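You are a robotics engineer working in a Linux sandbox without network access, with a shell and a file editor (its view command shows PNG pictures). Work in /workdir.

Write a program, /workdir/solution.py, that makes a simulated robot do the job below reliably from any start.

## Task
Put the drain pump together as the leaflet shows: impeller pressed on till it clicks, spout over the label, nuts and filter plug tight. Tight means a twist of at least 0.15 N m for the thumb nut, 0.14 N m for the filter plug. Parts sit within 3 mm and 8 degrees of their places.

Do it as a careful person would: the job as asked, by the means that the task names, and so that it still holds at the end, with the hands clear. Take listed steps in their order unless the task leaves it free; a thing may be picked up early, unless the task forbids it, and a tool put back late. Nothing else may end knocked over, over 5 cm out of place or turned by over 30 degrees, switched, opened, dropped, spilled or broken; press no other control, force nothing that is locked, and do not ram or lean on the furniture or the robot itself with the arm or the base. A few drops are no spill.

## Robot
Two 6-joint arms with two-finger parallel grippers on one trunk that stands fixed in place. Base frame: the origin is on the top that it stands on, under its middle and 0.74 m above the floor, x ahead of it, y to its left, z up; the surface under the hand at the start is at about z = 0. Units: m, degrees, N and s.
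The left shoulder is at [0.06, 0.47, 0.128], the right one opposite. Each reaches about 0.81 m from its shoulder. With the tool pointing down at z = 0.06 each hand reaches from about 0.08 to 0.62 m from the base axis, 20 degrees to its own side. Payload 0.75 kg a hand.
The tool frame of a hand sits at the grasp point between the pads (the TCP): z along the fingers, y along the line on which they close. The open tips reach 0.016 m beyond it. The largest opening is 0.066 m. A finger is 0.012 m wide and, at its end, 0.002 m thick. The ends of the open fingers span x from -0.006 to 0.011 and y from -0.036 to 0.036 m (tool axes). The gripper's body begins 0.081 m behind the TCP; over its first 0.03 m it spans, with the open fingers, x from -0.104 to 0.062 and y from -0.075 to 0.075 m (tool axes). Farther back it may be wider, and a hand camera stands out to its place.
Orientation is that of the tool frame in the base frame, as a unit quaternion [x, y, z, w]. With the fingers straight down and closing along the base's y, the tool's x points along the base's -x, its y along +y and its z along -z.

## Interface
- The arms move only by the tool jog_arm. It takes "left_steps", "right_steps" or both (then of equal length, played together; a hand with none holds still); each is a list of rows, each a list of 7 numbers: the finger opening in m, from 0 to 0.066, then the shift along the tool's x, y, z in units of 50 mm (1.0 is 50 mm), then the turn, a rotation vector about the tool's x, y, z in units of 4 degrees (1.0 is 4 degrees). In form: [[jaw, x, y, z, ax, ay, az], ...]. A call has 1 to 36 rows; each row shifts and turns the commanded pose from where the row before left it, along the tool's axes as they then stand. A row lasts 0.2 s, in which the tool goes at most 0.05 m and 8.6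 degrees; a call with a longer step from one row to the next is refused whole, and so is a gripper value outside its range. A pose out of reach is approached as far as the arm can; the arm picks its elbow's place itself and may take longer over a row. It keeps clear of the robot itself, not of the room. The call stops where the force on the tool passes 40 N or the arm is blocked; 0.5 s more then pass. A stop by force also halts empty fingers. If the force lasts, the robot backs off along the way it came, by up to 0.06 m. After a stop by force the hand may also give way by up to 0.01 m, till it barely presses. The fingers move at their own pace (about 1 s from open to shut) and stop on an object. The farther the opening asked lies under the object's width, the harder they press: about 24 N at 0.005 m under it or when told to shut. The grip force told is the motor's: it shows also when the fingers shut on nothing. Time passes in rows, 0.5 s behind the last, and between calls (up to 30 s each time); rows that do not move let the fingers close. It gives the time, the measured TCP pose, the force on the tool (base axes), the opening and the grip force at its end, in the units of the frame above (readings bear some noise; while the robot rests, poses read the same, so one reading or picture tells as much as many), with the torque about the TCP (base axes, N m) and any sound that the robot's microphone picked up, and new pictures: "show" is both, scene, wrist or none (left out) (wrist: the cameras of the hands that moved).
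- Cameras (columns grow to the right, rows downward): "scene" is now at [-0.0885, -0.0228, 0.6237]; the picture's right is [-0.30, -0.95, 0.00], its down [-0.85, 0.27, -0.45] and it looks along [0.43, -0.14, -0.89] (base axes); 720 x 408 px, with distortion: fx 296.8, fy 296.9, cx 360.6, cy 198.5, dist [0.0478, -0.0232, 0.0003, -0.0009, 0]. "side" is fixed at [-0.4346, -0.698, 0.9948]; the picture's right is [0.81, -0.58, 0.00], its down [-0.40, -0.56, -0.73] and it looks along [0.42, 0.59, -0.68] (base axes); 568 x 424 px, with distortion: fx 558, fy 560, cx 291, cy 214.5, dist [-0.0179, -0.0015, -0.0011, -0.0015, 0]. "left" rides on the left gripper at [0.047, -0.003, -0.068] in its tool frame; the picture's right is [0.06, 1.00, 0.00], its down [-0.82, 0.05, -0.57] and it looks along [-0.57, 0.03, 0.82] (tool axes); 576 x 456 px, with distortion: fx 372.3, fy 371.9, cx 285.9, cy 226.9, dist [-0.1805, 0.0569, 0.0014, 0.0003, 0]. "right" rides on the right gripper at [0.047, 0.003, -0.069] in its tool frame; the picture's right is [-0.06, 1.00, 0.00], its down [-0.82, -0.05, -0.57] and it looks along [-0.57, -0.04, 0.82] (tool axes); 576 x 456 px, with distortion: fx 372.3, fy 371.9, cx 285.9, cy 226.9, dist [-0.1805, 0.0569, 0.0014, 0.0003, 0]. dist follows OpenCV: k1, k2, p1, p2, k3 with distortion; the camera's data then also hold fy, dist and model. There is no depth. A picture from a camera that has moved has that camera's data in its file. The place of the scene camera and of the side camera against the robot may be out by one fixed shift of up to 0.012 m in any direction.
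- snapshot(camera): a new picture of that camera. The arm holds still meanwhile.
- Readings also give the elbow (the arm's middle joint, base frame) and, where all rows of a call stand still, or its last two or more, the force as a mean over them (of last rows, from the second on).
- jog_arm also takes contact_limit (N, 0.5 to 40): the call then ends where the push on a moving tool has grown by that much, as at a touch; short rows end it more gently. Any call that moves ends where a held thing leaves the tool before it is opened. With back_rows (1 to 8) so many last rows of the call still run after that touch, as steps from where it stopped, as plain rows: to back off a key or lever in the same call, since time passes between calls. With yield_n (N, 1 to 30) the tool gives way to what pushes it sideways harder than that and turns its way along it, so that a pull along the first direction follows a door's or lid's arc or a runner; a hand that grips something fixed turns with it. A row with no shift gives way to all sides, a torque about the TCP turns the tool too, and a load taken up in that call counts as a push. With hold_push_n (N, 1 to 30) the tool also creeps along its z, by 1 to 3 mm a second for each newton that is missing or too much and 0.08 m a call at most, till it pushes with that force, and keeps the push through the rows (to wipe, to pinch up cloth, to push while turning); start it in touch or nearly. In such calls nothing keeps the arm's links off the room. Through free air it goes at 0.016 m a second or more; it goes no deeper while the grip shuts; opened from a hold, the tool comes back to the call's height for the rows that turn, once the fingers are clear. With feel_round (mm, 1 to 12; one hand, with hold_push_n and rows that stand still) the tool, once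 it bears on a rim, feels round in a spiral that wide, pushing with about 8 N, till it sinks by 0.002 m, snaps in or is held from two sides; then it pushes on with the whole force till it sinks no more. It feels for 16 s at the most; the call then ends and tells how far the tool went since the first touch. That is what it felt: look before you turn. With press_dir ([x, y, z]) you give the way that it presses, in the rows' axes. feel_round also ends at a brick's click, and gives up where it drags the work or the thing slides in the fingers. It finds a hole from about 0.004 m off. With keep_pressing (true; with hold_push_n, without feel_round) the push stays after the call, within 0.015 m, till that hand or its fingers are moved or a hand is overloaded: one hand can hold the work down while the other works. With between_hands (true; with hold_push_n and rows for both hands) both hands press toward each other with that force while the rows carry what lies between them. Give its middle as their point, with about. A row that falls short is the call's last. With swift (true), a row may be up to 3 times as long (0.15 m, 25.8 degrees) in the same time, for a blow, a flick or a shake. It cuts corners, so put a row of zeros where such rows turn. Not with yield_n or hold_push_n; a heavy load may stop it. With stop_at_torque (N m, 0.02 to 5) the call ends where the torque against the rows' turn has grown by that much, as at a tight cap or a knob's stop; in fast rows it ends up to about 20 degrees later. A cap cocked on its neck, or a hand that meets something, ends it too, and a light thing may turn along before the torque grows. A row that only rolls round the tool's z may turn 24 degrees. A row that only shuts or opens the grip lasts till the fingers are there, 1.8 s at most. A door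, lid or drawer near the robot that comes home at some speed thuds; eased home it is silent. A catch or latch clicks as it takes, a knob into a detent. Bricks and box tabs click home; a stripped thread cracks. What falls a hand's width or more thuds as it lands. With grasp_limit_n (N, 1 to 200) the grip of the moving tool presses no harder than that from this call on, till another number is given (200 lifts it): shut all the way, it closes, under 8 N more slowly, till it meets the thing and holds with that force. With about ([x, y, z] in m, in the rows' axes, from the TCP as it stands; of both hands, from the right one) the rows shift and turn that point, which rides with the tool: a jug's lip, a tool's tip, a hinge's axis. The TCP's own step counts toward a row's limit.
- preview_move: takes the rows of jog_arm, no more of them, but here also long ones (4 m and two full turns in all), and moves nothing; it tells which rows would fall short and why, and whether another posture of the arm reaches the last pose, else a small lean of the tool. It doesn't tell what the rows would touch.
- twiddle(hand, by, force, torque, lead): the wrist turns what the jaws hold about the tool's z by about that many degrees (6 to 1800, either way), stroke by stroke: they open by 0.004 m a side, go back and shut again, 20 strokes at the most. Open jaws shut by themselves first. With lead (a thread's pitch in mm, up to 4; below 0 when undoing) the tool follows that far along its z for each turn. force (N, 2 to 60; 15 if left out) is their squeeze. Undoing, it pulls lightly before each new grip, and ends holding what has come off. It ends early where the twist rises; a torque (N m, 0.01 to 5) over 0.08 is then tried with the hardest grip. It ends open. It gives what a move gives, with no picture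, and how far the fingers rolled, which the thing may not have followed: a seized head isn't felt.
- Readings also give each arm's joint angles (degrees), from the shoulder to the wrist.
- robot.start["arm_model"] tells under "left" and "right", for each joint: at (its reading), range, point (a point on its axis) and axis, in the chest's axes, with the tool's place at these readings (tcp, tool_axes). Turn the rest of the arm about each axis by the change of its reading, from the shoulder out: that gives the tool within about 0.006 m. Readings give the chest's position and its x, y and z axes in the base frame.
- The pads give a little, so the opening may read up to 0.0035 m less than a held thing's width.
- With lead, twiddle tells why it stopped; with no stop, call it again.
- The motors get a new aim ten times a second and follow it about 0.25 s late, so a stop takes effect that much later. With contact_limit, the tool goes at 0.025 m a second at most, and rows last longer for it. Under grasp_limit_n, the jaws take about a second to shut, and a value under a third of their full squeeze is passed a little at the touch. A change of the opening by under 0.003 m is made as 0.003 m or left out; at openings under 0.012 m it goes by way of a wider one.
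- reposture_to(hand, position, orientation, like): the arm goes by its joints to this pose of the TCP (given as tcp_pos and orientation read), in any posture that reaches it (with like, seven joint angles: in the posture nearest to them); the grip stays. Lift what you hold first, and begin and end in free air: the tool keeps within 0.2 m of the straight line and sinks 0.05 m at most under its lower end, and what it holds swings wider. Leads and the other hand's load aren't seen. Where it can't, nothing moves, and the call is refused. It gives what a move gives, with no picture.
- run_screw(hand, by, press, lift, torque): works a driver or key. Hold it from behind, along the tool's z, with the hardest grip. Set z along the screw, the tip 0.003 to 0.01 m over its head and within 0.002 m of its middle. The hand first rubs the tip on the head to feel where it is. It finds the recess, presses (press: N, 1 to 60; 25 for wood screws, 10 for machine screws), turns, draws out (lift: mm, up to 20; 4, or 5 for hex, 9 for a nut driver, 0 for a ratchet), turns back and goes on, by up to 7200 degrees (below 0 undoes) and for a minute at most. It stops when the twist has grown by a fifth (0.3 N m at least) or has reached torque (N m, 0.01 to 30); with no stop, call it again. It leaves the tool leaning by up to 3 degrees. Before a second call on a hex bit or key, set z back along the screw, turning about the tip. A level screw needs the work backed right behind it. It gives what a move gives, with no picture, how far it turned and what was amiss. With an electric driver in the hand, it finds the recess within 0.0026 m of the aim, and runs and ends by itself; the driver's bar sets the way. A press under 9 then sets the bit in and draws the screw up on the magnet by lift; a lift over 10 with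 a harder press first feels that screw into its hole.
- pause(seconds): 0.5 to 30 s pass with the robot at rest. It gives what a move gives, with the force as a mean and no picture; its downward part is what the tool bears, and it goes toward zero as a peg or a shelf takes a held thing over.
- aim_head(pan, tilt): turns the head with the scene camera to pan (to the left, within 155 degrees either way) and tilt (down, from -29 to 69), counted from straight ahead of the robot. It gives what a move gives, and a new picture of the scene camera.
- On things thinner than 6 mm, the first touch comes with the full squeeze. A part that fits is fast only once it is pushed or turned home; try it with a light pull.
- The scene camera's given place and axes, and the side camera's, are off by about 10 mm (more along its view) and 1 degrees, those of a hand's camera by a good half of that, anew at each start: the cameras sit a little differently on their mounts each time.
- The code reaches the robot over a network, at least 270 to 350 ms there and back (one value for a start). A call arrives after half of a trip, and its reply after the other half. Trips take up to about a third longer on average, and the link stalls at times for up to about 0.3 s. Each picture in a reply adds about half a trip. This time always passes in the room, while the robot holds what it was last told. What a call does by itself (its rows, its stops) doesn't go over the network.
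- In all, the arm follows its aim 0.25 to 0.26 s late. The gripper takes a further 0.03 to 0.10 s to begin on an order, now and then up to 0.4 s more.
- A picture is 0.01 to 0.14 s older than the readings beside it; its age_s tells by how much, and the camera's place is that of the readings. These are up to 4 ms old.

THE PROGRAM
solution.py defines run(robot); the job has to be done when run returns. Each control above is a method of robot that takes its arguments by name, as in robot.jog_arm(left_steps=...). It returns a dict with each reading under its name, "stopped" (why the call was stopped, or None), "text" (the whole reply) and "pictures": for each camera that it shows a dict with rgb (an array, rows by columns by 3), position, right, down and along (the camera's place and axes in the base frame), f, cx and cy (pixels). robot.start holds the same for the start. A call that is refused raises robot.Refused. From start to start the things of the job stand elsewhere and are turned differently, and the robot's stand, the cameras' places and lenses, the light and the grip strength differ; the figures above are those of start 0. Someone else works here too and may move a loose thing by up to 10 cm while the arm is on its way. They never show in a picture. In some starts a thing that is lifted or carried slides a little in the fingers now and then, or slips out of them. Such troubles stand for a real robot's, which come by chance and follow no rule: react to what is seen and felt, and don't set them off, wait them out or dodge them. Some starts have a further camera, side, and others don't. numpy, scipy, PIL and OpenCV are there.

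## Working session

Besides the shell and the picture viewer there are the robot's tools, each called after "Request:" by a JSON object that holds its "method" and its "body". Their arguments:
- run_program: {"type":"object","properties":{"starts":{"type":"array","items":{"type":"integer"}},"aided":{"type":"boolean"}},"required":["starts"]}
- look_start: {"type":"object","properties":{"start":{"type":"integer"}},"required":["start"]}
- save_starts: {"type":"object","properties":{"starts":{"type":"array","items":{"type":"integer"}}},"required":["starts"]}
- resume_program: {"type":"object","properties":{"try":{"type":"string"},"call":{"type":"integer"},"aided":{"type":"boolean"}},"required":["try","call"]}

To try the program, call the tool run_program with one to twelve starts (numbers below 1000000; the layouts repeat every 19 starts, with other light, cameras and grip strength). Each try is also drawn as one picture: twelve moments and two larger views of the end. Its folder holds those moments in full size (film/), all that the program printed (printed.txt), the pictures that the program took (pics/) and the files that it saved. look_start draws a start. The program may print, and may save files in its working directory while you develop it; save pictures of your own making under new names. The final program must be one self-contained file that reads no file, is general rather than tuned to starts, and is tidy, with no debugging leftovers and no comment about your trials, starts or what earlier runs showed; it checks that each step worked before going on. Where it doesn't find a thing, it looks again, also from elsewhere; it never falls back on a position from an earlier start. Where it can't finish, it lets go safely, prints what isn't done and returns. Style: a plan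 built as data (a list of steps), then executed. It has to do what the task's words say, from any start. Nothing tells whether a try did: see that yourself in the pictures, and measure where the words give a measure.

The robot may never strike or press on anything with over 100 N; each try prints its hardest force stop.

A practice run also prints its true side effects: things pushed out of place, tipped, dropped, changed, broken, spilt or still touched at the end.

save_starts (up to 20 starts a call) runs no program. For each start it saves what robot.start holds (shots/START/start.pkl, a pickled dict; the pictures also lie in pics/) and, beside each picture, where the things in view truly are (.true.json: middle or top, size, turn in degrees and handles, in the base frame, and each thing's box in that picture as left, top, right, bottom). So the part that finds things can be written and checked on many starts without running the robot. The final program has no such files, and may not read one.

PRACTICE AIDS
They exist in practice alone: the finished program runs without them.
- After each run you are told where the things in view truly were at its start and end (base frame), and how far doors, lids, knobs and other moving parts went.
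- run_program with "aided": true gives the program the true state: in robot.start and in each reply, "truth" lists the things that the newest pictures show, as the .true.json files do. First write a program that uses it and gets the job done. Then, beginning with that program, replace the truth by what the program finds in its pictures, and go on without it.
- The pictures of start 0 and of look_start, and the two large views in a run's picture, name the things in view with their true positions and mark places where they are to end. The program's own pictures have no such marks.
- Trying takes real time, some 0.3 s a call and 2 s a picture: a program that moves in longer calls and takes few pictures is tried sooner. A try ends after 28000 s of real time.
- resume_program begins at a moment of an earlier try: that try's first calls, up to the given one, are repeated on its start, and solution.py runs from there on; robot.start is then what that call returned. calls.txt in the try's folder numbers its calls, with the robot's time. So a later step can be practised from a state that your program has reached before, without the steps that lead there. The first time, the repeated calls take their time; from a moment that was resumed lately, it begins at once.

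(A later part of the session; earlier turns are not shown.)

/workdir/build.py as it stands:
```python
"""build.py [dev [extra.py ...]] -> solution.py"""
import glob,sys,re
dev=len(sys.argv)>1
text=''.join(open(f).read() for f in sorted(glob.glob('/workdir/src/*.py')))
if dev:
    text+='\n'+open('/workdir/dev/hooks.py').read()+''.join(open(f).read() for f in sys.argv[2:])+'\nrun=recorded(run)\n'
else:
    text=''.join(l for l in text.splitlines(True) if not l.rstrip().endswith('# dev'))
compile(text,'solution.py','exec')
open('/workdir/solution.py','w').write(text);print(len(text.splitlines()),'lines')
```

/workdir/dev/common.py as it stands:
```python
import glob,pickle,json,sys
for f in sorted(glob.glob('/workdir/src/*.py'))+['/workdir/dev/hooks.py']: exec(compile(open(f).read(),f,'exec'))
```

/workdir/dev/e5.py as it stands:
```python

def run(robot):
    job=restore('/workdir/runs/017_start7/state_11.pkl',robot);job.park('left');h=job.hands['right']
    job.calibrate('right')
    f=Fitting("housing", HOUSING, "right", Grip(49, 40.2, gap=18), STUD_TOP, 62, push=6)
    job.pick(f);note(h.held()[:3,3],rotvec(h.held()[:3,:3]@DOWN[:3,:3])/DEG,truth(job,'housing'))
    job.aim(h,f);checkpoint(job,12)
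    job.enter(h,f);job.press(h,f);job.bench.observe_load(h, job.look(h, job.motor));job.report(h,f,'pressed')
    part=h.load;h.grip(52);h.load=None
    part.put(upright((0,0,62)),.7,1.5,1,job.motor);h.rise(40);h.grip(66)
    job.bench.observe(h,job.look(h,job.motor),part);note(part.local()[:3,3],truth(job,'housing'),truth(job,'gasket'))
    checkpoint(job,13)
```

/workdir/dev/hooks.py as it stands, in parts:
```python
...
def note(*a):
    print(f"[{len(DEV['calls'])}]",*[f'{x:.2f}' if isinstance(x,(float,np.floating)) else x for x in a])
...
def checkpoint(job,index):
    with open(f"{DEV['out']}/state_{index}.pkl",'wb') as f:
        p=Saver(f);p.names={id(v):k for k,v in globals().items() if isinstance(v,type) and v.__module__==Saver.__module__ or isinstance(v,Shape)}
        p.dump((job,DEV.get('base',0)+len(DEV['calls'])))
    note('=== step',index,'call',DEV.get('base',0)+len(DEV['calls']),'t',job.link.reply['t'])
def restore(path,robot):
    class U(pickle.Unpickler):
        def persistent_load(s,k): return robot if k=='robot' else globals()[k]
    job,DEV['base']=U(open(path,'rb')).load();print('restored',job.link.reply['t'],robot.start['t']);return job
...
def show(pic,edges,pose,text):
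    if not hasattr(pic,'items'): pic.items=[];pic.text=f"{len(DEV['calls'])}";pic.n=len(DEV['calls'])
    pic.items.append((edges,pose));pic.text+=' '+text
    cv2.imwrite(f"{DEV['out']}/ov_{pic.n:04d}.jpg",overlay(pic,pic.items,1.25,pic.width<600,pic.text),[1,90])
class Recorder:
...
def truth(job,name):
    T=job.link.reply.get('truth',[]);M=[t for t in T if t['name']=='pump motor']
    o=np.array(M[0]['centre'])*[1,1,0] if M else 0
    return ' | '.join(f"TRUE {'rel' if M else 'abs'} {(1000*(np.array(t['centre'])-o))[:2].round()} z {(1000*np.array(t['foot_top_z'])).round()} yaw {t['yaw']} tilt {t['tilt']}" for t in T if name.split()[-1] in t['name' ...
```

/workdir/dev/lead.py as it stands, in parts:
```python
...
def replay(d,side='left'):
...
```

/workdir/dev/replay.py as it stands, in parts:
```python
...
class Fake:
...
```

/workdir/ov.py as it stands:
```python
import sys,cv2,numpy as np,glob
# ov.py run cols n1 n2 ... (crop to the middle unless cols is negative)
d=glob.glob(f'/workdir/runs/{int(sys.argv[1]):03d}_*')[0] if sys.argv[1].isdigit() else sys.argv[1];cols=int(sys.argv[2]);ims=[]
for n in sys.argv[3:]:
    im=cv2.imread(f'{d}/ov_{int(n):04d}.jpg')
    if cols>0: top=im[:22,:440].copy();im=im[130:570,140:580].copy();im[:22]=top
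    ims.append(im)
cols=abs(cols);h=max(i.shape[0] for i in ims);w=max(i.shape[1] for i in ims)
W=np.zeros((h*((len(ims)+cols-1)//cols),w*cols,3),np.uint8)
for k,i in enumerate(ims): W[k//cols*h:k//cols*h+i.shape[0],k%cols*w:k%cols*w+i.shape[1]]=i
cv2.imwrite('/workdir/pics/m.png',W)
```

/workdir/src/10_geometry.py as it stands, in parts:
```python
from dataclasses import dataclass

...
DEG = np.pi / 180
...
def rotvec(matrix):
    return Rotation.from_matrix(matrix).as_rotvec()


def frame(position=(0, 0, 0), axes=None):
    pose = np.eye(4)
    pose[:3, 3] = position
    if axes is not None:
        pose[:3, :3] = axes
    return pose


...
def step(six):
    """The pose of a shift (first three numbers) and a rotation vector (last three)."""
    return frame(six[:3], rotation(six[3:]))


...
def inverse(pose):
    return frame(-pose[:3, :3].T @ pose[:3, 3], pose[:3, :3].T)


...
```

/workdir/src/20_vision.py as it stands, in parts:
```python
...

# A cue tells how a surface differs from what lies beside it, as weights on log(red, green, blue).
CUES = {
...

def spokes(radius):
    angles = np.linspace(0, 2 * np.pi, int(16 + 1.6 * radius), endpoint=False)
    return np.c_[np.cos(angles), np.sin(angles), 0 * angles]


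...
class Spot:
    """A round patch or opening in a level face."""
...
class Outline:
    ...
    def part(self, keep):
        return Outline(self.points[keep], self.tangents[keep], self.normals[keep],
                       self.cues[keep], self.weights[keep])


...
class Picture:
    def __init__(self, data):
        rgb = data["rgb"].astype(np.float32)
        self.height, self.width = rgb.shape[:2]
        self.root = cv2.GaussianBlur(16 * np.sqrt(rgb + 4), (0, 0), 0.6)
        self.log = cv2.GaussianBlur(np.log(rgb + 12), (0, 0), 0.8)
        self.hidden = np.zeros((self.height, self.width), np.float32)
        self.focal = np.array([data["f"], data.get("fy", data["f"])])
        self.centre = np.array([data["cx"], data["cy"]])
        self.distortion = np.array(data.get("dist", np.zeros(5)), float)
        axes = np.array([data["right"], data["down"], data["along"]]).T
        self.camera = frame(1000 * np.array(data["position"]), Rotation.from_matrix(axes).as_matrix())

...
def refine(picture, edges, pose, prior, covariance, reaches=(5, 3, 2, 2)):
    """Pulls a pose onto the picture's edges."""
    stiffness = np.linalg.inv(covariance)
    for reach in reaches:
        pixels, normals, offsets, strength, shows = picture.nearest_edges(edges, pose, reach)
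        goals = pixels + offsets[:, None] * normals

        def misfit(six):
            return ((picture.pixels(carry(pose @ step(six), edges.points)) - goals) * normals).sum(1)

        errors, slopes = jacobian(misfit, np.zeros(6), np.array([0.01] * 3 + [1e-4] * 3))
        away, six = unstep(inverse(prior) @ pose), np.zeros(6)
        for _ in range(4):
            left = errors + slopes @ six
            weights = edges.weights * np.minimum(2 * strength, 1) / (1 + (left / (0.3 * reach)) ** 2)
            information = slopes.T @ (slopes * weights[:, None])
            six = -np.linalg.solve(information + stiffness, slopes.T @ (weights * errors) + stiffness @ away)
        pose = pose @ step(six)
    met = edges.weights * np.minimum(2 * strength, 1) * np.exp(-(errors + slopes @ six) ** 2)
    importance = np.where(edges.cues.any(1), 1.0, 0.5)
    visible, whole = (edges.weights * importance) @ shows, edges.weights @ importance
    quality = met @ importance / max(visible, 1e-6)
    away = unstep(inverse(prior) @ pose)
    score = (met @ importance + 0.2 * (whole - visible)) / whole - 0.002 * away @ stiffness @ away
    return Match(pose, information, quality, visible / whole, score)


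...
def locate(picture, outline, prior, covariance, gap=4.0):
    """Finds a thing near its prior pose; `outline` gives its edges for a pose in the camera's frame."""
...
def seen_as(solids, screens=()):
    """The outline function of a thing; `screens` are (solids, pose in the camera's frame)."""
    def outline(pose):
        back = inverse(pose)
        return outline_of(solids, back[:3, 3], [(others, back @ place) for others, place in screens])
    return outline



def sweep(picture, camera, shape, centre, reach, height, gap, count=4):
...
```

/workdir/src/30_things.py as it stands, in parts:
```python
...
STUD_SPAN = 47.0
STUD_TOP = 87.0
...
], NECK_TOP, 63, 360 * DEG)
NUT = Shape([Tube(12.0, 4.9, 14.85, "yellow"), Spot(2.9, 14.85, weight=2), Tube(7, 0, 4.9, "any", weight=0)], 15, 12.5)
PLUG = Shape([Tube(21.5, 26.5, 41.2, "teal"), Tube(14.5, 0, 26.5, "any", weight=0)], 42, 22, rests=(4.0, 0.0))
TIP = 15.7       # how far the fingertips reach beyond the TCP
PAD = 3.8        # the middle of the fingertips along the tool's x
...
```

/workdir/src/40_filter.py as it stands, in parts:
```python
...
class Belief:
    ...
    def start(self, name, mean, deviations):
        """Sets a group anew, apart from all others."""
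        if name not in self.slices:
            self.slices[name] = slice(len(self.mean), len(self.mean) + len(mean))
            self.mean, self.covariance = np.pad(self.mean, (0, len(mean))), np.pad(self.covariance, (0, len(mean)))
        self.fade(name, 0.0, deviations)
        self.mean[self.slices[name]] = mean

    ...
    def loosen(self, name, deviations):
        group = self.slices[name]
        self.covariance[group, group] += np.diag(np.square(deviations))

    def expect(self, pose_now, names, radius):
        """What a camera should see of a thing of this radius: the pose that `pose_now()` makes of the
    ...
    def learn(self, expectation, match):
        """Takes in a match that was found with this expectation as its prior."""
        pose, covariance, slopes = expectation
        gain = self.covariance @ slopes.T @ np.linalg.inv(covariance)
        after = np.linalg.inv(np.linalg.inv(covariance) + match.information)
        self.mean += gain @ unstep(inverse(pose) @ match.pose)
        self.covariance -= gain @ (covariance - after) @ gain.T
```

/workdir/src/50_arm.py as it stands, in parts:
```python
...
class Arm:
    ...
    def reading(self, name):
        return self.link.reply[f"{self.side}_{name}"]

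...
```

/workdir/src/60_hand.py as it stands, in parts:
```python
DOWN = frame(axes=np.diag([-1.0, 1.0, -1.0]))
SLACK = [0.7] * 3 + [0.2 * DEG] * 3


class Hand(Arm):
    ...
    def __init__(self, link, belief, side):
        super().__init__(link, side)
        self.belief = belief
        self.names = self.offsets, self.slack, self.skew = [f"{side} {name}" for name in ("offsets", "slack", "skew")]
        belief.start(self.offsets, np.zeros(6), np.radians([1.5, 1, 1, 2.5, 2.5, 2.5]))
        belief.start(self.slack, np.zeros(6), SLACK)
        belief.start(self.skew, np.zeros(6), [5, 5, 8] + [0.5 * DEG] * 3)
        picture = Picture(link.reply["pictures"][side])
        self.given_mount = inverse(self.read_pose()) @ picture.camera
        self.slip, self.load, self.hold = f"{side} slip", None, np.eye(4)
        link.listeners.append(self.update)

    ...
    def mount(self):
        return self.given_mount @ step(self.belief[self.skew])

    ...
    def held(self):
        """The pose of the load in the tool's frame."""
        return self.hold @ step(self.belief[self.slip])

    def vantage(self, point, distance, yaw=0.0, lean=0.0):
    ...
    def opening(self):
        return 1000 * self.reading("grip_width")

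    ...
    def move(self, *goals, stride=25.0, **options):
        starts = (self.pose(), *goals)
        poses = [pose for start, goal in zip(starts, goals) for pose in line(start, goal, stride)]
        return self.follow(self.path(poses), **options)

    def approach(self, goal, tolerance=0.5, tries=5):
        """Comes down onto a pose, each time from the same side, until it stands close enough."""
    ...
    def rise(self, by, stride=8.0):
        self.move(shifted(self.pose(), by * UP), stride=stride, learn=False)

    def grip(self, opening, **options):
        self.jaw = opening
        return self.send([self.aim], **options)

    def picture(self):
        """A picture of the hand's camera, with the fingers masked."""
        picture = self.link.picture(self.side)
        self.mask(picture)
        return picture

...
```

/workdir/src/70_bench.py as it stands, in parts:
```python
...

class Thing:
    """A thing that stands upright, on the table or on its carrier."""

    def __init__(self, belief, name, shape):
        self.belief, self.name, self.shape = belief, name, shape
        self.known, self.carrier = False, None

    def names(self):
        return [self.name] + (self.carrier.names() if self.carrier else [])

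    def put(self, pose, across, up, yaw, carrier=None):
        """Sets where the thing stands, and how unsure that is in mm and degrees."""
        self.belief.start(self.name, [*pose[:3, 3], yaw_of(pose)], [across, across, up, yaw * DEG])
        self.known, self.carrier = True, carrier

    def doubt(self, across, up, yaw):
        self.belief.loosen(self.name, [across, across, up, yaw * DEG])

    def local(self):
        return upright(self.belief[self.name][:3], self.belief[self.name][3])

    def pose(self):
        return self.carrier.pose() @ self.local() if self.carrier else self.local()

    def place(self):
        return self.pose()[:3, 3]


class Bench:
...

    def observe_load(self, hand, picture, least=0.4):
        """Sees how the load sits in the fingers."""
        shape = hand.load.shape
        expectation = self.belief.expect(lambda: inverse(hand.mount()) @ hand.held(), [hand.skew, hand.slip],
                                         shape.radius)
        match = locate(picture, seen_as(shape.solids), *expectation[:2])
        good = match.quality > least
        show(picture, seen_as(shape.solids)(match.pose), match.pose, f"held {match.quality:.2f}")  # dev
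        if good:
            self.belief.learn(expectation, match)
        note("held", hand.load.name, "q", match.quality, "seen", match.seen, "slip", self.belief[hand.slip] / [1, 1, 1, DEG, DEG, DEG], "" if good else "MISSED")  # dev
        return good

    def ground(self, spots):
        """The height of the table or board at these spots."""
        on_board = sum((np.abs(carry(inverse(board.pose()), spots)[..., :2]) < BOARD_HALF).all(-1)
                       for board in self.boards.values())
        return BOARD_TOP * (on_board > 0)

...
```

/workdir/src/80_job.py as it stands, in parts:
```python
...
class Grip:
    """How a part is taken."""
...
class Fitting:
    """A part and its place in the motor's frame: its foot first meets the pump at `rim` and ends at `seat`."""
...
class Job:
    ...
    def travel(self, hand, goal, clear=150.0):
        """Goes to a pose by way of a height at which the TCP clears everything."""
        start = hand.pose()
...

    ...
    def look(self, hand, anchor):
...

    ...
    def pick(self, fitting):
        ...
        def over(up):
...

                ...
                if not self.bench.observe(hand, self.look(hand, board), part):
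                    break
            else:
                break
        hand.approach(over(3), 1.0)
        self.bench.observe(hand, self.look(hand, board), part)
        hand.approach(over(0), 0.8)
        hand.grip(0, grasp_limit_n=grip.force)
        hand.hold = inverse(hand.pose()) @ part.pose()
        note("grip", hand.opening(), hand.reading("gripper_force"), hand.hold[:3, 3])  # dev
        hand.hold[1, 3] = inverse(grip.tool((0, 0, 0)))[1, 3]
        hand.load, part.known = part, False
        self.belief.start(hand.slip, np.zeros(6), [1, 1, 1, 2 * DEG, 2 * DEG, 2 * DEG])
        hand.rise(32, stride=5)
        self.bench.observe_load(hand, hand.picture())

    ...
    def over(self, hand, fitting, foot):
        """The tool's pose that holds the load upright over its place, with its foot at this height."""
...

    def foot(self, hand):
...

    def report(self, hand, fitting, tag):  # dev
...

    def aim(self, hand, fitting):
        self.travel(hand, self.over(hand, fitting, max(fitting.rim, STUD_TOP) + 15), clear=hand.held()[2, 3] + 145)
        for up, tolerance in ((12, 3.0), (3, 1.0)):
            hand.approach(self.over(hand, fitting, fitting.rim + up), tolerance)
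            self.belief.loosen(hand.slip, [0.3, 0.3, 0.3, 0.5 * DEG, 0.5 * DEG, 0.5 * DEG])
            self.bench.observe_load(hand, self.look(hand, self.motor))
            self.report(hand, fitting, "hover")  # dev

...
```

Request:
{"method": "resume_program", "body": {"try": "017_start7", "call": 357, "aided": true}}

```text
start 7: the program ran to its end; ended at 657 s after 60 calls; force stops 0; side effects: none; picture: runs/019_start7/film.png
truly, at the start (base frame, m): pump motor middle [0.193, 0.0, 0.044], turned -96.0 degrees; rotor middle [0.23, 0.15, 0.041], turned -90.0 degrees; bearing plate middle [0.13, 0.26, 0.018], turned -90.0 degrees; shaft seal middle [0.13, 0.2, 0.016], turned -90.0 degrees; gasket ring middle [0.23, 0.245, 0.022], turned -90.0 degrees; pump housing middle [0.244, -0.261, 0.044], turned -86.0 degrees; impeller middle [0.13, 0.14, 0.018], turned -90.0 degrees; thumb nut middle [0.141, -0.248, 0.019], turned 4.0 degrees; thumb nut middle [0.145, -0.303, 0.019], turned 4.0 degrees; filter plug middle [0.141, -0.183, 0.036], turned 4.0 degrees; pump leaflet middle [0.407, 0.34, 0.133], turned -90.0 degrees; rotor board middle [0.18, 0.2, 0.012], turned -90.0 degrees; housing board middle [0.195, -0.235, 0.021], turned -86.0 degrees
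truly, at the end (base frame, m): pump motor middle [0.193, 0.0, 0.044], turned -96.0 degrees; bearing plate middle [0.192, 0.0, 0.063], turned -101.0 degrees; shaft seal middle [0.193, 0.0, 0.074], turned -100.0 degrees; gasket ring middle [0.194, -0.001, 0.059], turned 174.0 degrees; pump housing middle [0.183, 0.0, 0.095], turned -95.0 degrees; impeller middle [0.193, 0.0, 0.085], turned -145.0 degrees; thumb nut middle [0.141, -0.248, 0.019], turned 4.0 degrees; thumb nut middle [0.145, -0.303, 0.019], turned 4.0 degrees; filter plug middle [0.141, -0.183, 0.036], turned 4.0 degrees; pump leaflet middle [0.407, 0.34, 0.133], turned -90.0 degrees; rotor board middle [0.18, 0.2, 0.012], turned -90.0 degrees; housing board middle [0.195, -0.234, 0.021], turned -86.0 degrees
ach 1 [ 0.19 -0.07  0.84]
[24] see right board q 0.98 seen 0.19 d [ 0.19 -0.27 -0.07 -0.03  0.01 -0.05] 
[24] see housing q 0.52 seen 0.93 d [ 0.04 -0.17  0.31 -0.02 -0.21 -0.11] 
[28] approach 2 [-0.56  0.46  0.63]
[29] grip 40.00 29.90 [ 3.14 -0.48 64.92]
[32] held housing q 0.48 seen 0.84 slip [ 0.23  0.07  0.46 -0.   -0.45  0.23] 
[32] [ 2.92  0.07 64.46] [ 0.07 -0.54 -0.38] TRUE rel [  53. -260.] z [ 44. 110.] yaw -86.0 tilt 0
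[35] approach 1 [ 0.5  -0.65 -2.04]
[37] see motor q 0.88 seen 0.70 d [-0.47 -0.37 -0.03 -0.05 -0.02  0.2 ] 
[37] held housing q 0.45 seen 0.84 slip [ 0.3   0.05  0.48 -0.02 -0.5   0.3 ] 
[37] hover load [ 1.08 -0.55 96.65] tilt [-0.08  0.11] F [0.8, 3.8, 0.6] -0.02 w 40.00 None TRUE rel [-9.  0.] z [ 95. 162.] yaw -95.0 tilt 1
[39] approach 1 [-0.3  -0.34  0.22]
[41] see motor q 0.75 seen 0.82 d [ 0.05 -0.29  0.02 -0.06  0.01  0.  ] 
[41] held housing q 0.47 seen 0.84 slip [ 0.34  0.04  0.48 -0.03 -0.53  0.29] 
[41] hover load [-0.29 -0.2  90.22] tilt [-0.04  0.01] F [0.2, 0.4, -0.1] -0.01 w 40.00 None TRUE rel [-11.   0.] z [ 88. 156.] yaw -96.0 tilt 1
[41] === step 12 call 398 t 627.20
[47] approach 3 [-0.27 -0.15 -1.5 ]
[48] enter load [-1.07 -1.04 80.93] tilt [0.18 0.28] F [-1.0, -1.4, 0.9] 0.00 w 40.00 None TRUE rel [-11.   0.] z [ 79. 147.] yaw -95.0 tilt 1
[49] lower load [ 0.06 -0.77 63.58] tilt [0.05 0.44] F [0.5, 0.9, 1.2] 0.01 w 40.00 None TRUE rel [-10.   0.] z [ 62. 129.] yaw -95.0 tilt 1
[50] lower load [ 0.11 -0.46 63.45] tilt [-0.13  0.03] F [1.4, 5.6, 3.5] -0.01 w 40.00 None TRUE rel [-10.   0.] z [ 62. 129.] yaw -95.0 tilt 0
[51] press 3 load [-0.22 -0.19 63.4 ] tilt [ 0.15 -0.09] F [-2.0, -3.9, 5.9] -0.01 w 40.00 None TRUE rel [-10.   0.] z [ 62. 129.] yaw -96.0 tilt 0
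[52] press 6 load [-0.38 -0.02 63.21] tilt [ 0.1  -0.08] F [-0.2, 0.0, 13.2] -0.10 w 40.00 None TRUE rel [-10.   1.] z [ 62. 128.] yaw -95.0 tilt 0
[55] see motor q 0.76 seen 0.76 d [ 0.24 -0.23 -0.14 -0.11 -0.05 -0.08] 
[55] held housing q 0.41 seen 0.84 slip [ 0.4  -0.03  0.53 -0.1  -0.61  0.24] 
[55] pressed load [-0.45 -0.3  63.83] tilt [0.   0.03] F [-1.6, -3.5, -3.1] 0.01 w 40.00 None TRUE rel [-10.   0.] z [ 62. 129.] yaw -95.0 tilt 0
[60] see motor q 0.85 seen 0.86 d [-0.12  0.25 -0.12  0.04 -0.02  0.04] 
[60] see housing q 0.55 seen 0.91 d [-0.07 -0.7   1.81 -0.24 -0.02  0.  ] 
[60] [-0.02 -0.67 63.57] TRUE rel [-10.   0.] z [ 62. 128.] yaw -95.0 tilt 0 TRUE rel [ 1. -1.] z [56. 62.] yaw 174.0 tilt 0
[60] === step 13 call 417 t 656.20
```

```bash
cd /workdir && cut -c1-190 runs/019_start7/printed.txt | sed 's/ \+/ /g' | sed -n 9,36p
```

```text
[14] search housing ['0.44@[ 251. -261.]', '0.21@[ 126. -248.]', '0.17@[ 131. -202.]', '0.13@[ 120. -350.]']
[14] search housing ['0.37@[ 251. -261.]', '0.34@[ 251. -261.]', '0.72@[ 251. -261.]', '0.74@[ 251. -261.]']
[14] see housing q 0.74 seen 1.00 d [-0.01 0.01 0.33 -0.12 -0.05 -0. ] 
[17] see right board q 0.96 seen 0.41 d [ 0.37 -1.81 0.34 -0.15 -0.02 -0.02] 
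[17] see housing q 0.64 seen 0.92 d [-0.35 -0.12 0.86 0.08 -0.14 0.01] 
[20] see right board q 0.98 seen 0.32 d [ 0.49 -0.16 -0.19 -0.03 -0.01 -0.13] 
[20] see housing q 0.55 seen 0.93 d [-0.14 -0.12 0.75 -0.01 -0.22 -0.08] 
[22] approach 1 [ 0.19 -0.07 0.84]
[24] see right board q 0.98 seen 0.19 d [ 0.19 -0.27 -0.07 -0.03 0.01 -0.05] 
[24] see housing q 0.52 seen 0.93 d [ 0.04 -0.17 0.31 -0.02 -0.21 -0.11] 
[28] approach 2 [-0.56 0.46 0.63]
[29] grip 40.00 29.90 [ 3.14 -0.48 64.92]
[32] held housing q 0.48 seen 0.84 slip [ 0.23 0.07 0.46 -0. -0.45 0.23] 
[32] [ 2.92 0.07 64.46] [ 0.07 -0.54 -0.38] TRUE rel [ 53. -260.] z [ 44. 110.] yaw -86.0 tilt 0
[35] approach 1 [ 0.5 -0.65 -2.04]
[37] see motor q 0.88 seen 0.70 d [-0.47 -0.37 -0.03 -0.05 -0.02 0.2 ] 
[37] held housing q 0.45 seen 0.84 slip [ 0.3 0.05 0.48 -0.02 -0.5 0.3 ] 
[37] hover load [ 1.08 -0.55 96.65] tilt [-0.08 0.11] F [0.8, 3.8, 0.6] -0.02 w 40.00 None TRUE rel [-9. 0.] z [ 95. 162.] yaw -95.0 tilt 1
[39] approach 1 [-0.3 -0.34 0.22]
[41] see motor q 0.75 seen 0.82 d [ 0.05 -0.29 0.02 -0.06 0.01 0. ] 
[41] held housing q 0.47 seen 0.84 slip [ 0.34 0.04 0.48 -0.03 -0.53 0.29] 
[41] hover load [-0.29 -0.2 90.22] tilt [-0.04 0.01] F [0.2, 0.4, -0.1] -0.01 w 40.00 None TRUE rel [-11. 0.] z [ 88. 156.] yaw -96.0 tilt 1
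[41] === step 12 call 398 t 627.20
[47] approach 3 [-0.27 -0.15 -1.5 ]
[48] enter load [-1.07 -1.04 80.93] tilt [0.18 0.28] F [-1.0, -1.4, 0.9] 0.00 w 40.00 None TRUE rel [-11. 0.] z [ 79. 147.] yaw -95.0 tilt 1
[49] lower load [ 0.06 -0.77 63.58] tilt [0.05 0.44] F [0.5, 0.9, 1.2] 0.01 w 40.00 None TRUE rel [-10. 0.] z [ 62. 129.] yaw -95.0 tilt 1
[50] lower load [ 0.11 -0.46 63.45] tilt [-0.13 0.03] F [1.4, 5.6, 3.5] -0.01 w 40.00 None TRUE rel [-10. 0.] z [ 62. 129.] yaw -95.0 tilt 0
[51] press 3 load [-0.22 -0.19 63.4 ] tilt [ 0.15 -0.09] F [-2.0, -3.9, 5.9] -0.01 w 40.00 None TRUE rel [-10. 0.] z [ 62. 129.] yaw -96.0 tilt 0
```

```bash
cd /workdir; python3 ov.py 19 -2 24 41 55 60
```

```text
(no output)
```

View /workdir/pics/m.png

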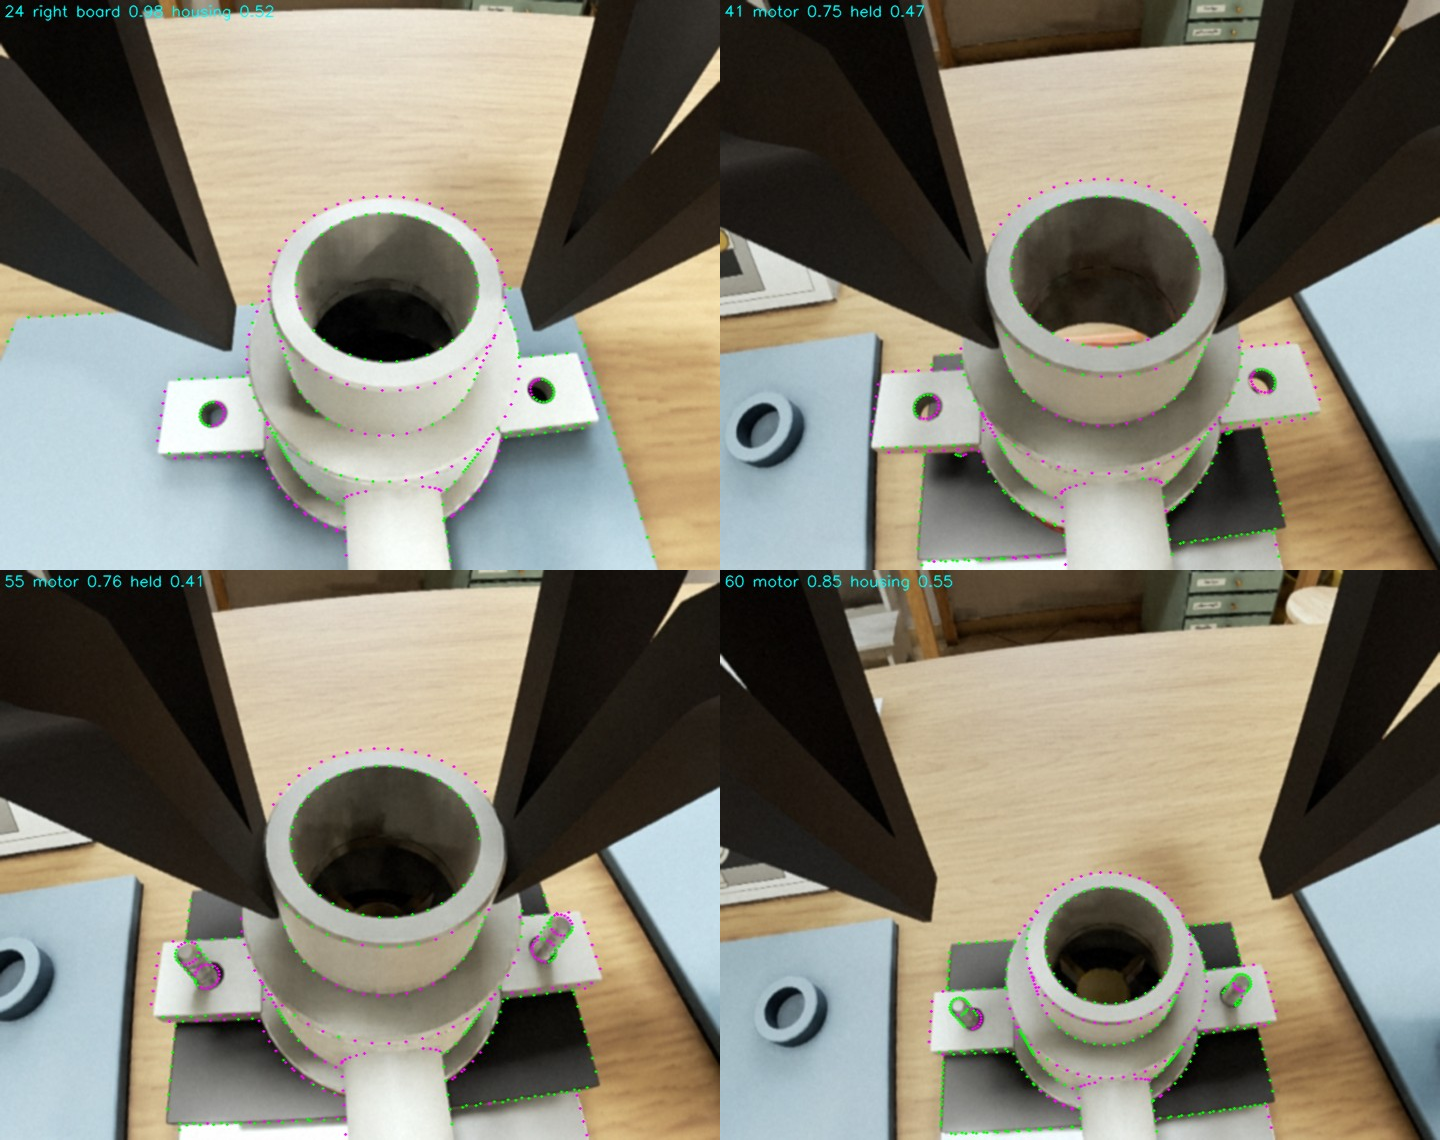

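```bash
cd /workdir && python3 - <<'E'
import re
p='/workdir/src/20_vision.py';s=open(p).read()
a=s.index('# A cue tells');b=s.index('def spokes')
s=s[:a]+'''# A cue tells how a surface differs from what lies beside it, as weights on the logarithms
# of red, green, blue and the least of the three.
CUES = {
    "any": (0, 0, 0, 0),
    "dark": (-0.33, -0.33, -0.33, 0),
    "light": (0.33, 0.33, 0.33, 0),
    "white": (0, 0, 0, 1.2),
    "grey": (-0.8, 0, 0.8, 0),
    "red": (0.7, -0.7, 0, 0),
    "orange": (1.2, -1.2, 0, 0),
    "yellow": (0.3, 0.5, -0.8, 0),
    "teal": (-1.0, 1.0, 0, 0),
    "blue": (-0.6, 0, 0.6, 0),
    "pale blue": (-1.2, 0, 1.2, 0),
}


'''+s[b:]
s=s.replace("np.log(rgb + 12), (0, 0), 0.8)","np.log(np.dstack([rgb, rgb.min(2)]) + 12), (0, 0), 0.8)")
open(p,'w').write(s)
E
cat > dev/t1.py <<'E'
exec(open('/workdir/dev/replay.py').read())
exec(open('/workdir/dev/e5.py').read())
try: run(Recorder(Fake(19)))
except (Done,AssertionError) as e: print(repr(e))
E
python3 dev/t1.py | grep housing | cut -c1-150
cat > dev/e6.py <<'E'

def run(robot):
    job=restore('/workdir/runs/019_start7/state_13.pkl',robot);h=job.hands['right']
    f=Fitting("first nut", NUT, "right", Grip(6.5, 24), STUD_TOP, 70, at=(0,-STUD_SPAN), yaw=90*DEG)
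    job.pick(f);note(h.held()[:3,3],rotvec(h.held()[:3,:3]@DOWN[:3,:3])/DEG,truth(job,'nut'))
    job.travel(h, job.over(h, f, 135), clear=175)
    job.aim(h,f);checkpoint(job,14)
    h.approach(job.over(h,f,89));job.report(h,f,'over')
    for push in (0,0,2,4):
        h.move(job.over(h,f,job.foot(h)-(4 if push==0 else 1.5)),stride=1.5,learn=False,push=push);job.report(h,f,f'push {push}')
    job.bench.observe_load(h, job.look(h, job.motor));job.report(h,f,'seen')
    checkpoint(job,15)
E
python3 build.py dev dev/e6.py
```

```text
[14] search housing ['0.52@[ 251. -261.]', '0.13@[ 128. -199.]', '0.12@[ 127. -290.]', '0.18@[162. -92.]']
[14] search housing ['0.42@[ 251. -261.]', '0.39@[ 251. -261.]', '0.77@[ 251. -261.]', '0.79@[ 251. -261.]']
[14] see housing q 0.79 seen 1.00 d [-0.01  0.01  0.34 -0.12 -0.05  0.  ] 
[17] see housing q 0.69 seen 0.92 d [-0.35 -0.13  0.91  0.05 -0.16  0.01] 
[20] see housing q 0.57 seen 0.93 d [-0.09 -0.15  0.44  0.04 -0.18 -0.06] 
[24] see housing q 0.51 seen 0.93 d [ 0.04 -0.15  0.31 -0.01 -0.18 -0.11] 
[32] held housing q 0.48 seen 0.84 slip [ 0.19  0.07  0.55 -0.02 -0.44  0.18] 
[37] held housing q 0.43 seen 0.84 slip [ 0.1  -0.07  0.35 -0.25 -0.04  0.38] 
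[41] held housing q 0.46 seen 0.84 slip [ 0.14 -0.01  0.45 -0.11 -0.32  0.21] 
1247 lines
```

Request:
{"method": "resume_program", "body": {"try": "019_start7", "call": 417, "aided": true}}

```text
start 7: the program ran to its end; ended at 735 s after 51 calls; force stops 0; side effects: pump nut1 is still touched; picture: runs/020_start7/film.png
truly, at the start (base frame, m): pump motor middle [0.193, 0.0, 0.044], turned -96.0 degrees; rotor middle [0.23, 0.15, 0.041], turned -90.0 degrees; bearing plate middle [0.13, 0.26, 0.018], turned -90.0 degrees; shaft seal middle [0.13, 0.2, 0.016], turned -90.0 degrees; gasket ring middle [0.23, 0.245, 0.022], turned -90.0 degrees; pump housing middle [0.244, -0.261, 0.044], turned -86.0 degrees; impeller middle [0.13, 0.14, 0.018], turned -90.0 degrees; thumb nut middle [0.141, -0.248, 0.019], turned 4.0 degrees; thumb nut middle [0.145, -0.303, 0.019], turned 4.0 degrees; filter plug middle [0.141, -0.183, 0.036], turned 4.0 degrees; pump leaflet middle [0.407, 0.34, 0.133], turned -90.0 degrees; rotor board middle [0.18, 0.2, 0.012], turned -90.0 degrees; housing board middle [0.195, -0.235, 0.021], turned -86.0 degrees
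truly, at the end (base frame, m): pump motor middle [0.193, 0.0, 0.044], turned -96.0 degrees; bearing plate middle [0.192, 0.0, 0.063], turned -101.0 degrees; shaft seal middle [0.193, 0.0, 0.074], turned -100.0 degrees; gasket ring middle [0.194, -0.001, 0.059], turned 174.0 degrees; pump housing middle [0.183, 0.0, 0.095], turned -95.0 degrees; impeller middle [0.193, 0.0, 0.085], turned -145.0 degrees; thumb nut middle [0.141, -0.248, 0.019], turned 4.0 degrees; thumb nut middle [0.188, -0.047, 0.084], turned 88.0 degrees; filter plug middle [0.141, -0.183, 0.036], turned 4.0 degrees; housing board middle [0.195, -0.235, 0.021], turned -86.0 degrees; pump leaflet middle [0.407, 0.34, 0.133], turned -90.0 degrees; rotor board middle [0.18, 0.2, 0.012], turned -90.0 degrees
] grip 23.80 30.20 [ 4.    0.24 21.28]
[25] held first nut q 0.48 seen 0.82 slip [-0.09 -0.09 -0.27  0.63  4.93 -0.  ] 
[25] [ 4.09 -0.09 21.55] [-0.57  4.89  0.07] TRUE rel [ -52. -248.] z [11. 26.] yaw 4.0 tilt 0 | TRUE rel [ -48. -303.] z [44. 59.] yaw 4.0 tilt 0
[29] approach 1 [0.27 0.25 0.6 ]
[31] see motor q 0.66 seen 0.86 d [ 0.47 -0.09 -0.15 -0.02 -0.19 -0.1 ] 
[31] held first nut q 0.36 seen 0.82 slip [-0.08 -0.09 -0.27  0.64  4.92 -0.  ] MISSED
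[31] hover load [ -4.9  -46.39  99.69] tilt [ 0.13 -0.05] F [0.8, 0.6, 1.2] -0.02 w 23.80 None TRUE rel [ -52. -248.] z [11. 26.] yaw 4.0 tilt 0 | TRUE rel [ -4. -46.] z [ 99. 116.] yaw 88.0 tilt 5
[33] approach 1 [ 0.28  0.52 -0.32]
[35] see motor q 0.65 seen 0.81 d [ 0.18 -0.26  0.03  0.02 -0.03 -0.08] 
[35] held first nut q 0.39 seen 0.83 slip [-0.08 -0.09 -0.27  0.64  4.92 -0.  ] MISSED
[35] hover load [ -4.81 -45.98  89.68] tilt [-0.11  0.03] F [-0.2, 0.7, 1.4] -0.03 w 23.80 None TRUE rel [ -52. -248.] z [11. 26.] yaw 4.0 tilt 0 | TRUE rel [ -4. -45.] z [ 89. 106.] yaw 88.0 tilt 5
[35] === step 14 call 452 t 709.50
[45] approach 5 [-0.16 -0.24 -0.36]
[45] over load [ -5.29 -46.94  88.62] tilt [ 0.1  -0.06] F [-0.5, 0.1, 0.8] -0.03 w 23.80 None TRUE rel [ -52. -248.] z [11. 26.] yaw 4.0 tilt 0 | TRUE rel [ -5. -46.] z [ 88. 105.] yaw 88.0 tilt 5
[46] push 0 load [ -4.74 -47.12  84.94] tilt [-0.1   0.05] F [-0.1, 0.8, 1.7] -0.02 w 23.80 None TRUE rel [ -52. -248.] z [11. 26.] yaw 4.0 tilt 0 | TRUE rel [ -4. -47.] z [ 84. 102.] yaw 88.0 tilt 5
[47] push 0 load [ -4.78 -47.21  84.5 ] tilt [-0.01  0.06] F [-0.7, -3.3, 8.9] -0.01 w 23.80 None TRUE rel [ -52. -248.] z [11. 26.] yaw 4.0 tilt 0 | TRUE rel [ -4. -47.] z [ 84. 101.] yaw 87.0 tilt 5
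[48] push 2 load [ -5.6  -47.44  79.21] tilt [-0.02  0.4 ] F [1.5, 1.0, 2.0] -0.05 w 23.80 None TRUE rel [ -52. -248.] z [11. 26.] yaw 4.0 tilt 0 | TRUE rel [ -5. -47.] z [78. 96.] yaw 88.0 tilt 5
[49] push 4 load [ -4.98 -47.63  76.6 ] tilt [-0.02  0.21] F [-0.1, 1.8, 1.4] -0.03 w 23.80 None TRUE rel [ -52. -248.] z [11. 26.] yaw 4.0 tilt 0 | TRUE rel [ -5. -47.] z [76. 93.] yaw 88.0 tilt 5
[51] see motor q 0.66 seen 0.75 d [ 0.23  0.17  0.01  0.1  -0.04  0.02] 
[51] held first nut q 0.43 seen 0.80 slip [-0.22  0.02 -0.17  0.88  5.7  -0.03] 
[51] seen load [ -5.28 -47.8   76.71] tilt [0.33 1.03] F [0.3, 1.2, 0.0] -0.02 w 23.80 None TRUE rel [ -52. -248.] z [11. 26.] yaw 4.0 tilt 0 | TRUE rel [ -5. -47.] z [76. 93.] yaw 88.0 tilt 5
[51] === step 15 call 468 t 734.10
```

```bash
cd /workdir; grep -E "nut q|search" runs/020_start7/printed.txt | cut -c1-130 | head -8; ls runs/020_start7/ov_*| tr '\n' ' ' | sed 's/runs.020_start7.//g'; python3 ov.py 20 3 9 25 35
```

```text
[3] search first nut ['0.83@[ 140. -304.]', '0.82@[ 137. -249.]', '0.80@[ 140. -303.]', '0.79@[ 137. -249.]']
[3] see first nut q 0.84 seen 1.00 d [ 0.23 -0.44 -1.52 -0.04  0.04 -0.  ] 
[6] see first nut q 0.59 seen 1.00 d [ 0.28 -0.16 -0.19 -0.08  0.03  0.01] 
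[9] see first nut q 0.49 seen 1.00 d [ 0.22 -0.12 -0.32 -0.09  0.06  0.01] 
[15] see first nut q 0.43 seen 1.00 d [ 0.36 -0.03 -0.13 -0.02  0.14  0.01] MISSED
[25] held first nut q 0.48 seen 0.82 slip [-0.09 -0.09 -0.27  0.63  4.93 -0.  ] 
[31] held first nut q 0.36 seen 0.82 slip [-0.08 -0.09 -0.27  0.64  4.92 -0.  ] MISSED
[35] held first nut q 0.39 seen 0.83 slip [-0.08 -0.09 -0.27  0.64  4.92 -0.  ] MISSED
ov_0003.jpg ov_0006.jpg ov_0009.jpg ov_0015.jpg ov_0025.jpg ov_0031.jpg ov_0035.jpg ov_0051.jpg 
```

View /workdir/pics/m.png

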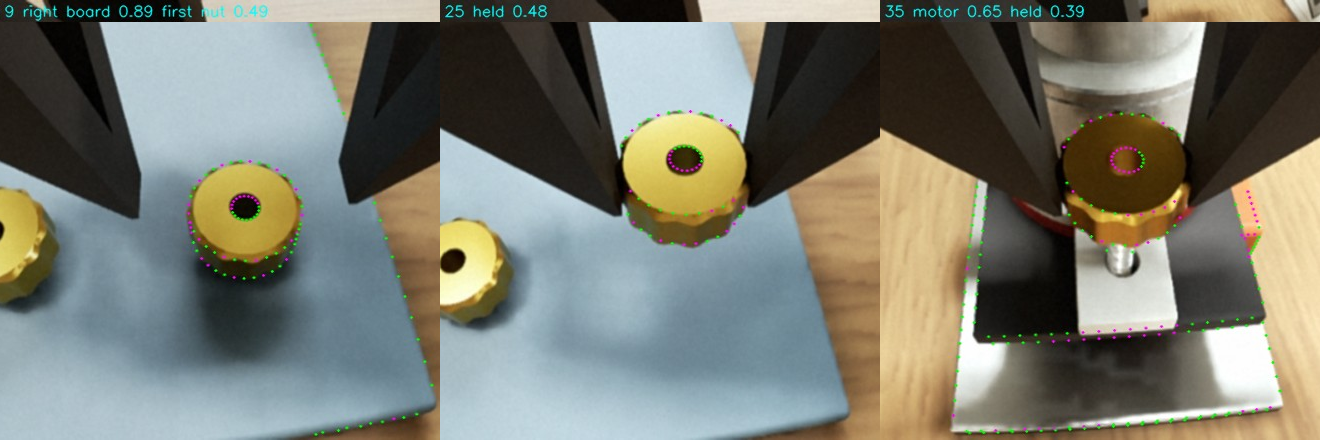

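```bash
cd /workdir && python3 - <<'E'
p='/workdir/src/20_vision.py';s=open(p).read()
s=s.replace('''    stiffness = np.linalg.inv(covariance)
    for reach in reaches:
''','''    stiffness = np.linalg.inv(covariance)
    rough = max(1.0, 0.45 * picture.focal[0] / np.linalg.norm(pose[:3, 3]))    # in pixels: what the shapes leave out
    for reach in reaches:
        reach = max(reach, 2 * rough)
''')
s=s.replace("np.exp(-(errors + slopes @ six) ** 2)","np.exp(-((errors + slopes @ six) / rough) ** 2)")
s=s.replace("    return outline\n\n\n\ndef sweep","    return outline\n\n\ndef sweep")
open(p,'w').write(s)
p='/workdir/src/30_things.py';s=open(p).read()
s=s.replace('Spot(2.9, 14.85, weight=2)','Spot(2.9, 14.85, cue="any", weight=2)')
open(p,'w').write(s)
p='/workdir/src/60_hand.py';s=open(p).read()
s=s.replace('''SLACK = [0.7] * 3 + [0.2 * DEG] * 3
''','''PINCH = frame((PAD, 0, TIP - 3))
SLACK = [0.7] * 3 + [0.2 * DEG] * 3
''')
s=s.replace('''        self.slip, self.load, self.hold = f"{side} slip", None, np.eye(4)
''','''        self.load, self.hold, self.slip, self.guise = None, np.eye(4), f"{side} slip", f"{side} guise"
''')
s=s.replace('''        return self.hold @ step(self.belief[self.slip])
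''','''        return PINCH @ step(self.belief[self.slip]) @ inverse(PINCH) @ self.hold

    def take(self, part, hold):
        """Notes a new load. Its guise is the small error with which its shape fits the camera's pictures."""
        self.load, self.hold, part.known = part, hold, False
        self.belief.start(self.slip, np.zeros(6), [0.7, 0.3, 0.6, 0.4 * DEG, 0.4 * DEG, 1.5 * DEG])
        self.belief.start(self.guise, np.zeros(6), [0.25, 0.25, 0.4, 0.7 / part.shape.radius, 0.7 / part.shape.radius, 1e-3])
''')
open(p,'w').write(s)
p='/workdir/src/70_bench.py';s=open(p).read()
a=s.index('    def observe_load(');b=s.index('    def ground(')
s=s[:a]+'''    def observe_load(self, hand, picture, least=0.35):
        """Sees how the load sits in the fingers, and whether it has slid there."""
        shape = hand.load.shape

        def look(belief):
            hand.belief = belief
            expectation = belief.expect(lambda: inverse(hand.mount()) @ hand.held() @ step(belief[hand.guise]),
                                        [hand.skew, hand.slip, hand.guise], shape.radius)
            hand.belief = self.belief
            return expectation, locate(picture, seen_as(shape.solids), *expectation[:2])

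        looser = deepcopy(self.belief)
        looser.loosen(hand.slip, SLIDE)
        (expectation, match), slid = look(self.belief), look(looser)
        note("held", hand.load.name, "q", match.quality, slid[1].quality, "score", match.score, slid[1].score)  # dev
        if slid[1].score > match.score + 0.06 and slid[1].quality > least:
            self.belief.loosen(hand.slip, SLIDE)
            expectation, match = slid
        good = match.quality > least
        show(picture, seen_as(shape.solids)(match.pose), match.pose, f"held {match.quality:.2f}")  # dev
        if good:
            self.belief.learn(expectation, match)
        note("   slip", self.belief[hand.slip] / [1, 1, 1, DEG, DEG, DEG], "guise", self.belief[hand.guise] / [1, 1, 1, DEG, DEG, DEG], "SLID" if match is slid[1] else "", "" if good else "MISSED")  # dev
        return good

'''+s[b:]
s=s.replace('''class Thing:
''','''SLIDE = [2.5, 0.3, 2.5, 1.5 * DEG, 6 * DEG, 3 * DEG]    # how a load may shift in the fingers


class Thing:
''',1)
open(p,'w').write(s)
p='/workdir/src/10_geometry.py';s=open(p).read()
s=s.replace("from dataclasses import dataclass","from copy import deepcopy\nfrom dataclasses import dataclass")
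open(p,'w').write(s)
p='/workdir/src/80_job.py';s=open(p).read()
a=s.index('        hand.hold = inverse(hand.pose())');b=s.index('        hand.rise(32')
s=s[:a]+'''        hold = inverse(hand.pose()) @ part.pose()
        note("grip", hand.opening(), hand.reading("gripper_force"), hold[:3, 3])  # dev
        hold[1, 3] = -grip.aside
        hand.take(part, hold)
        self.bench.observe_load(hand, hand.picture())
'''+s[b:]
s=s.replace("            self.belief.loosen(hand.slip, [0.3, 0.3, 0.3, 0.5 * DEG, 0.5 * DEG, 0.5 * DEG])\n","")
open(p,'w').write(s)
E
cat > dev/e6.py <<'E'

def run(robot):
    job=restore('/workdir/runs/019_start7/state_13.pkl',robot);h=job.hands['right'];h.guise='right guise'
    f=Fitting("first nut", NUT, "right", Grip(6.5, 24), STUD_TOP, 70, at=(0,-STUD_SPAN), yaw=90*DEG)
    job.pick(f)
    job.travel(h, job.over(h, f, 135), clear=175)
    job.aim(h,f)
    h.approach(job.over(h,f,89));job.report(h,f,'over')
    for push in (0,0,0,0,0,2,4):
        h.move(job.over(h,f,job.foot(h)-(4 if push==0 else 1.5)),stride=1.5,learn=False,push=push);job.report(h,f,f'push {push}')
    job.bench.observe_load(h, job.look(h, job.motor));job.report(h,f,'seen')
    checkpoint(job,15)
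E
sed -i "s/for t in T if name.split()\[-1\] in t\['name'\] and 'board' not in t\['name'\])/for t in T if name.split()[-1] in t['name'] and 'board' not in t['name'] and not ('nut' in name and t['foot_top_z'][0]<0.012))/" dev/hooks.py
python3 build.py dev dev/e6.py
```

```text
1270 lines
```

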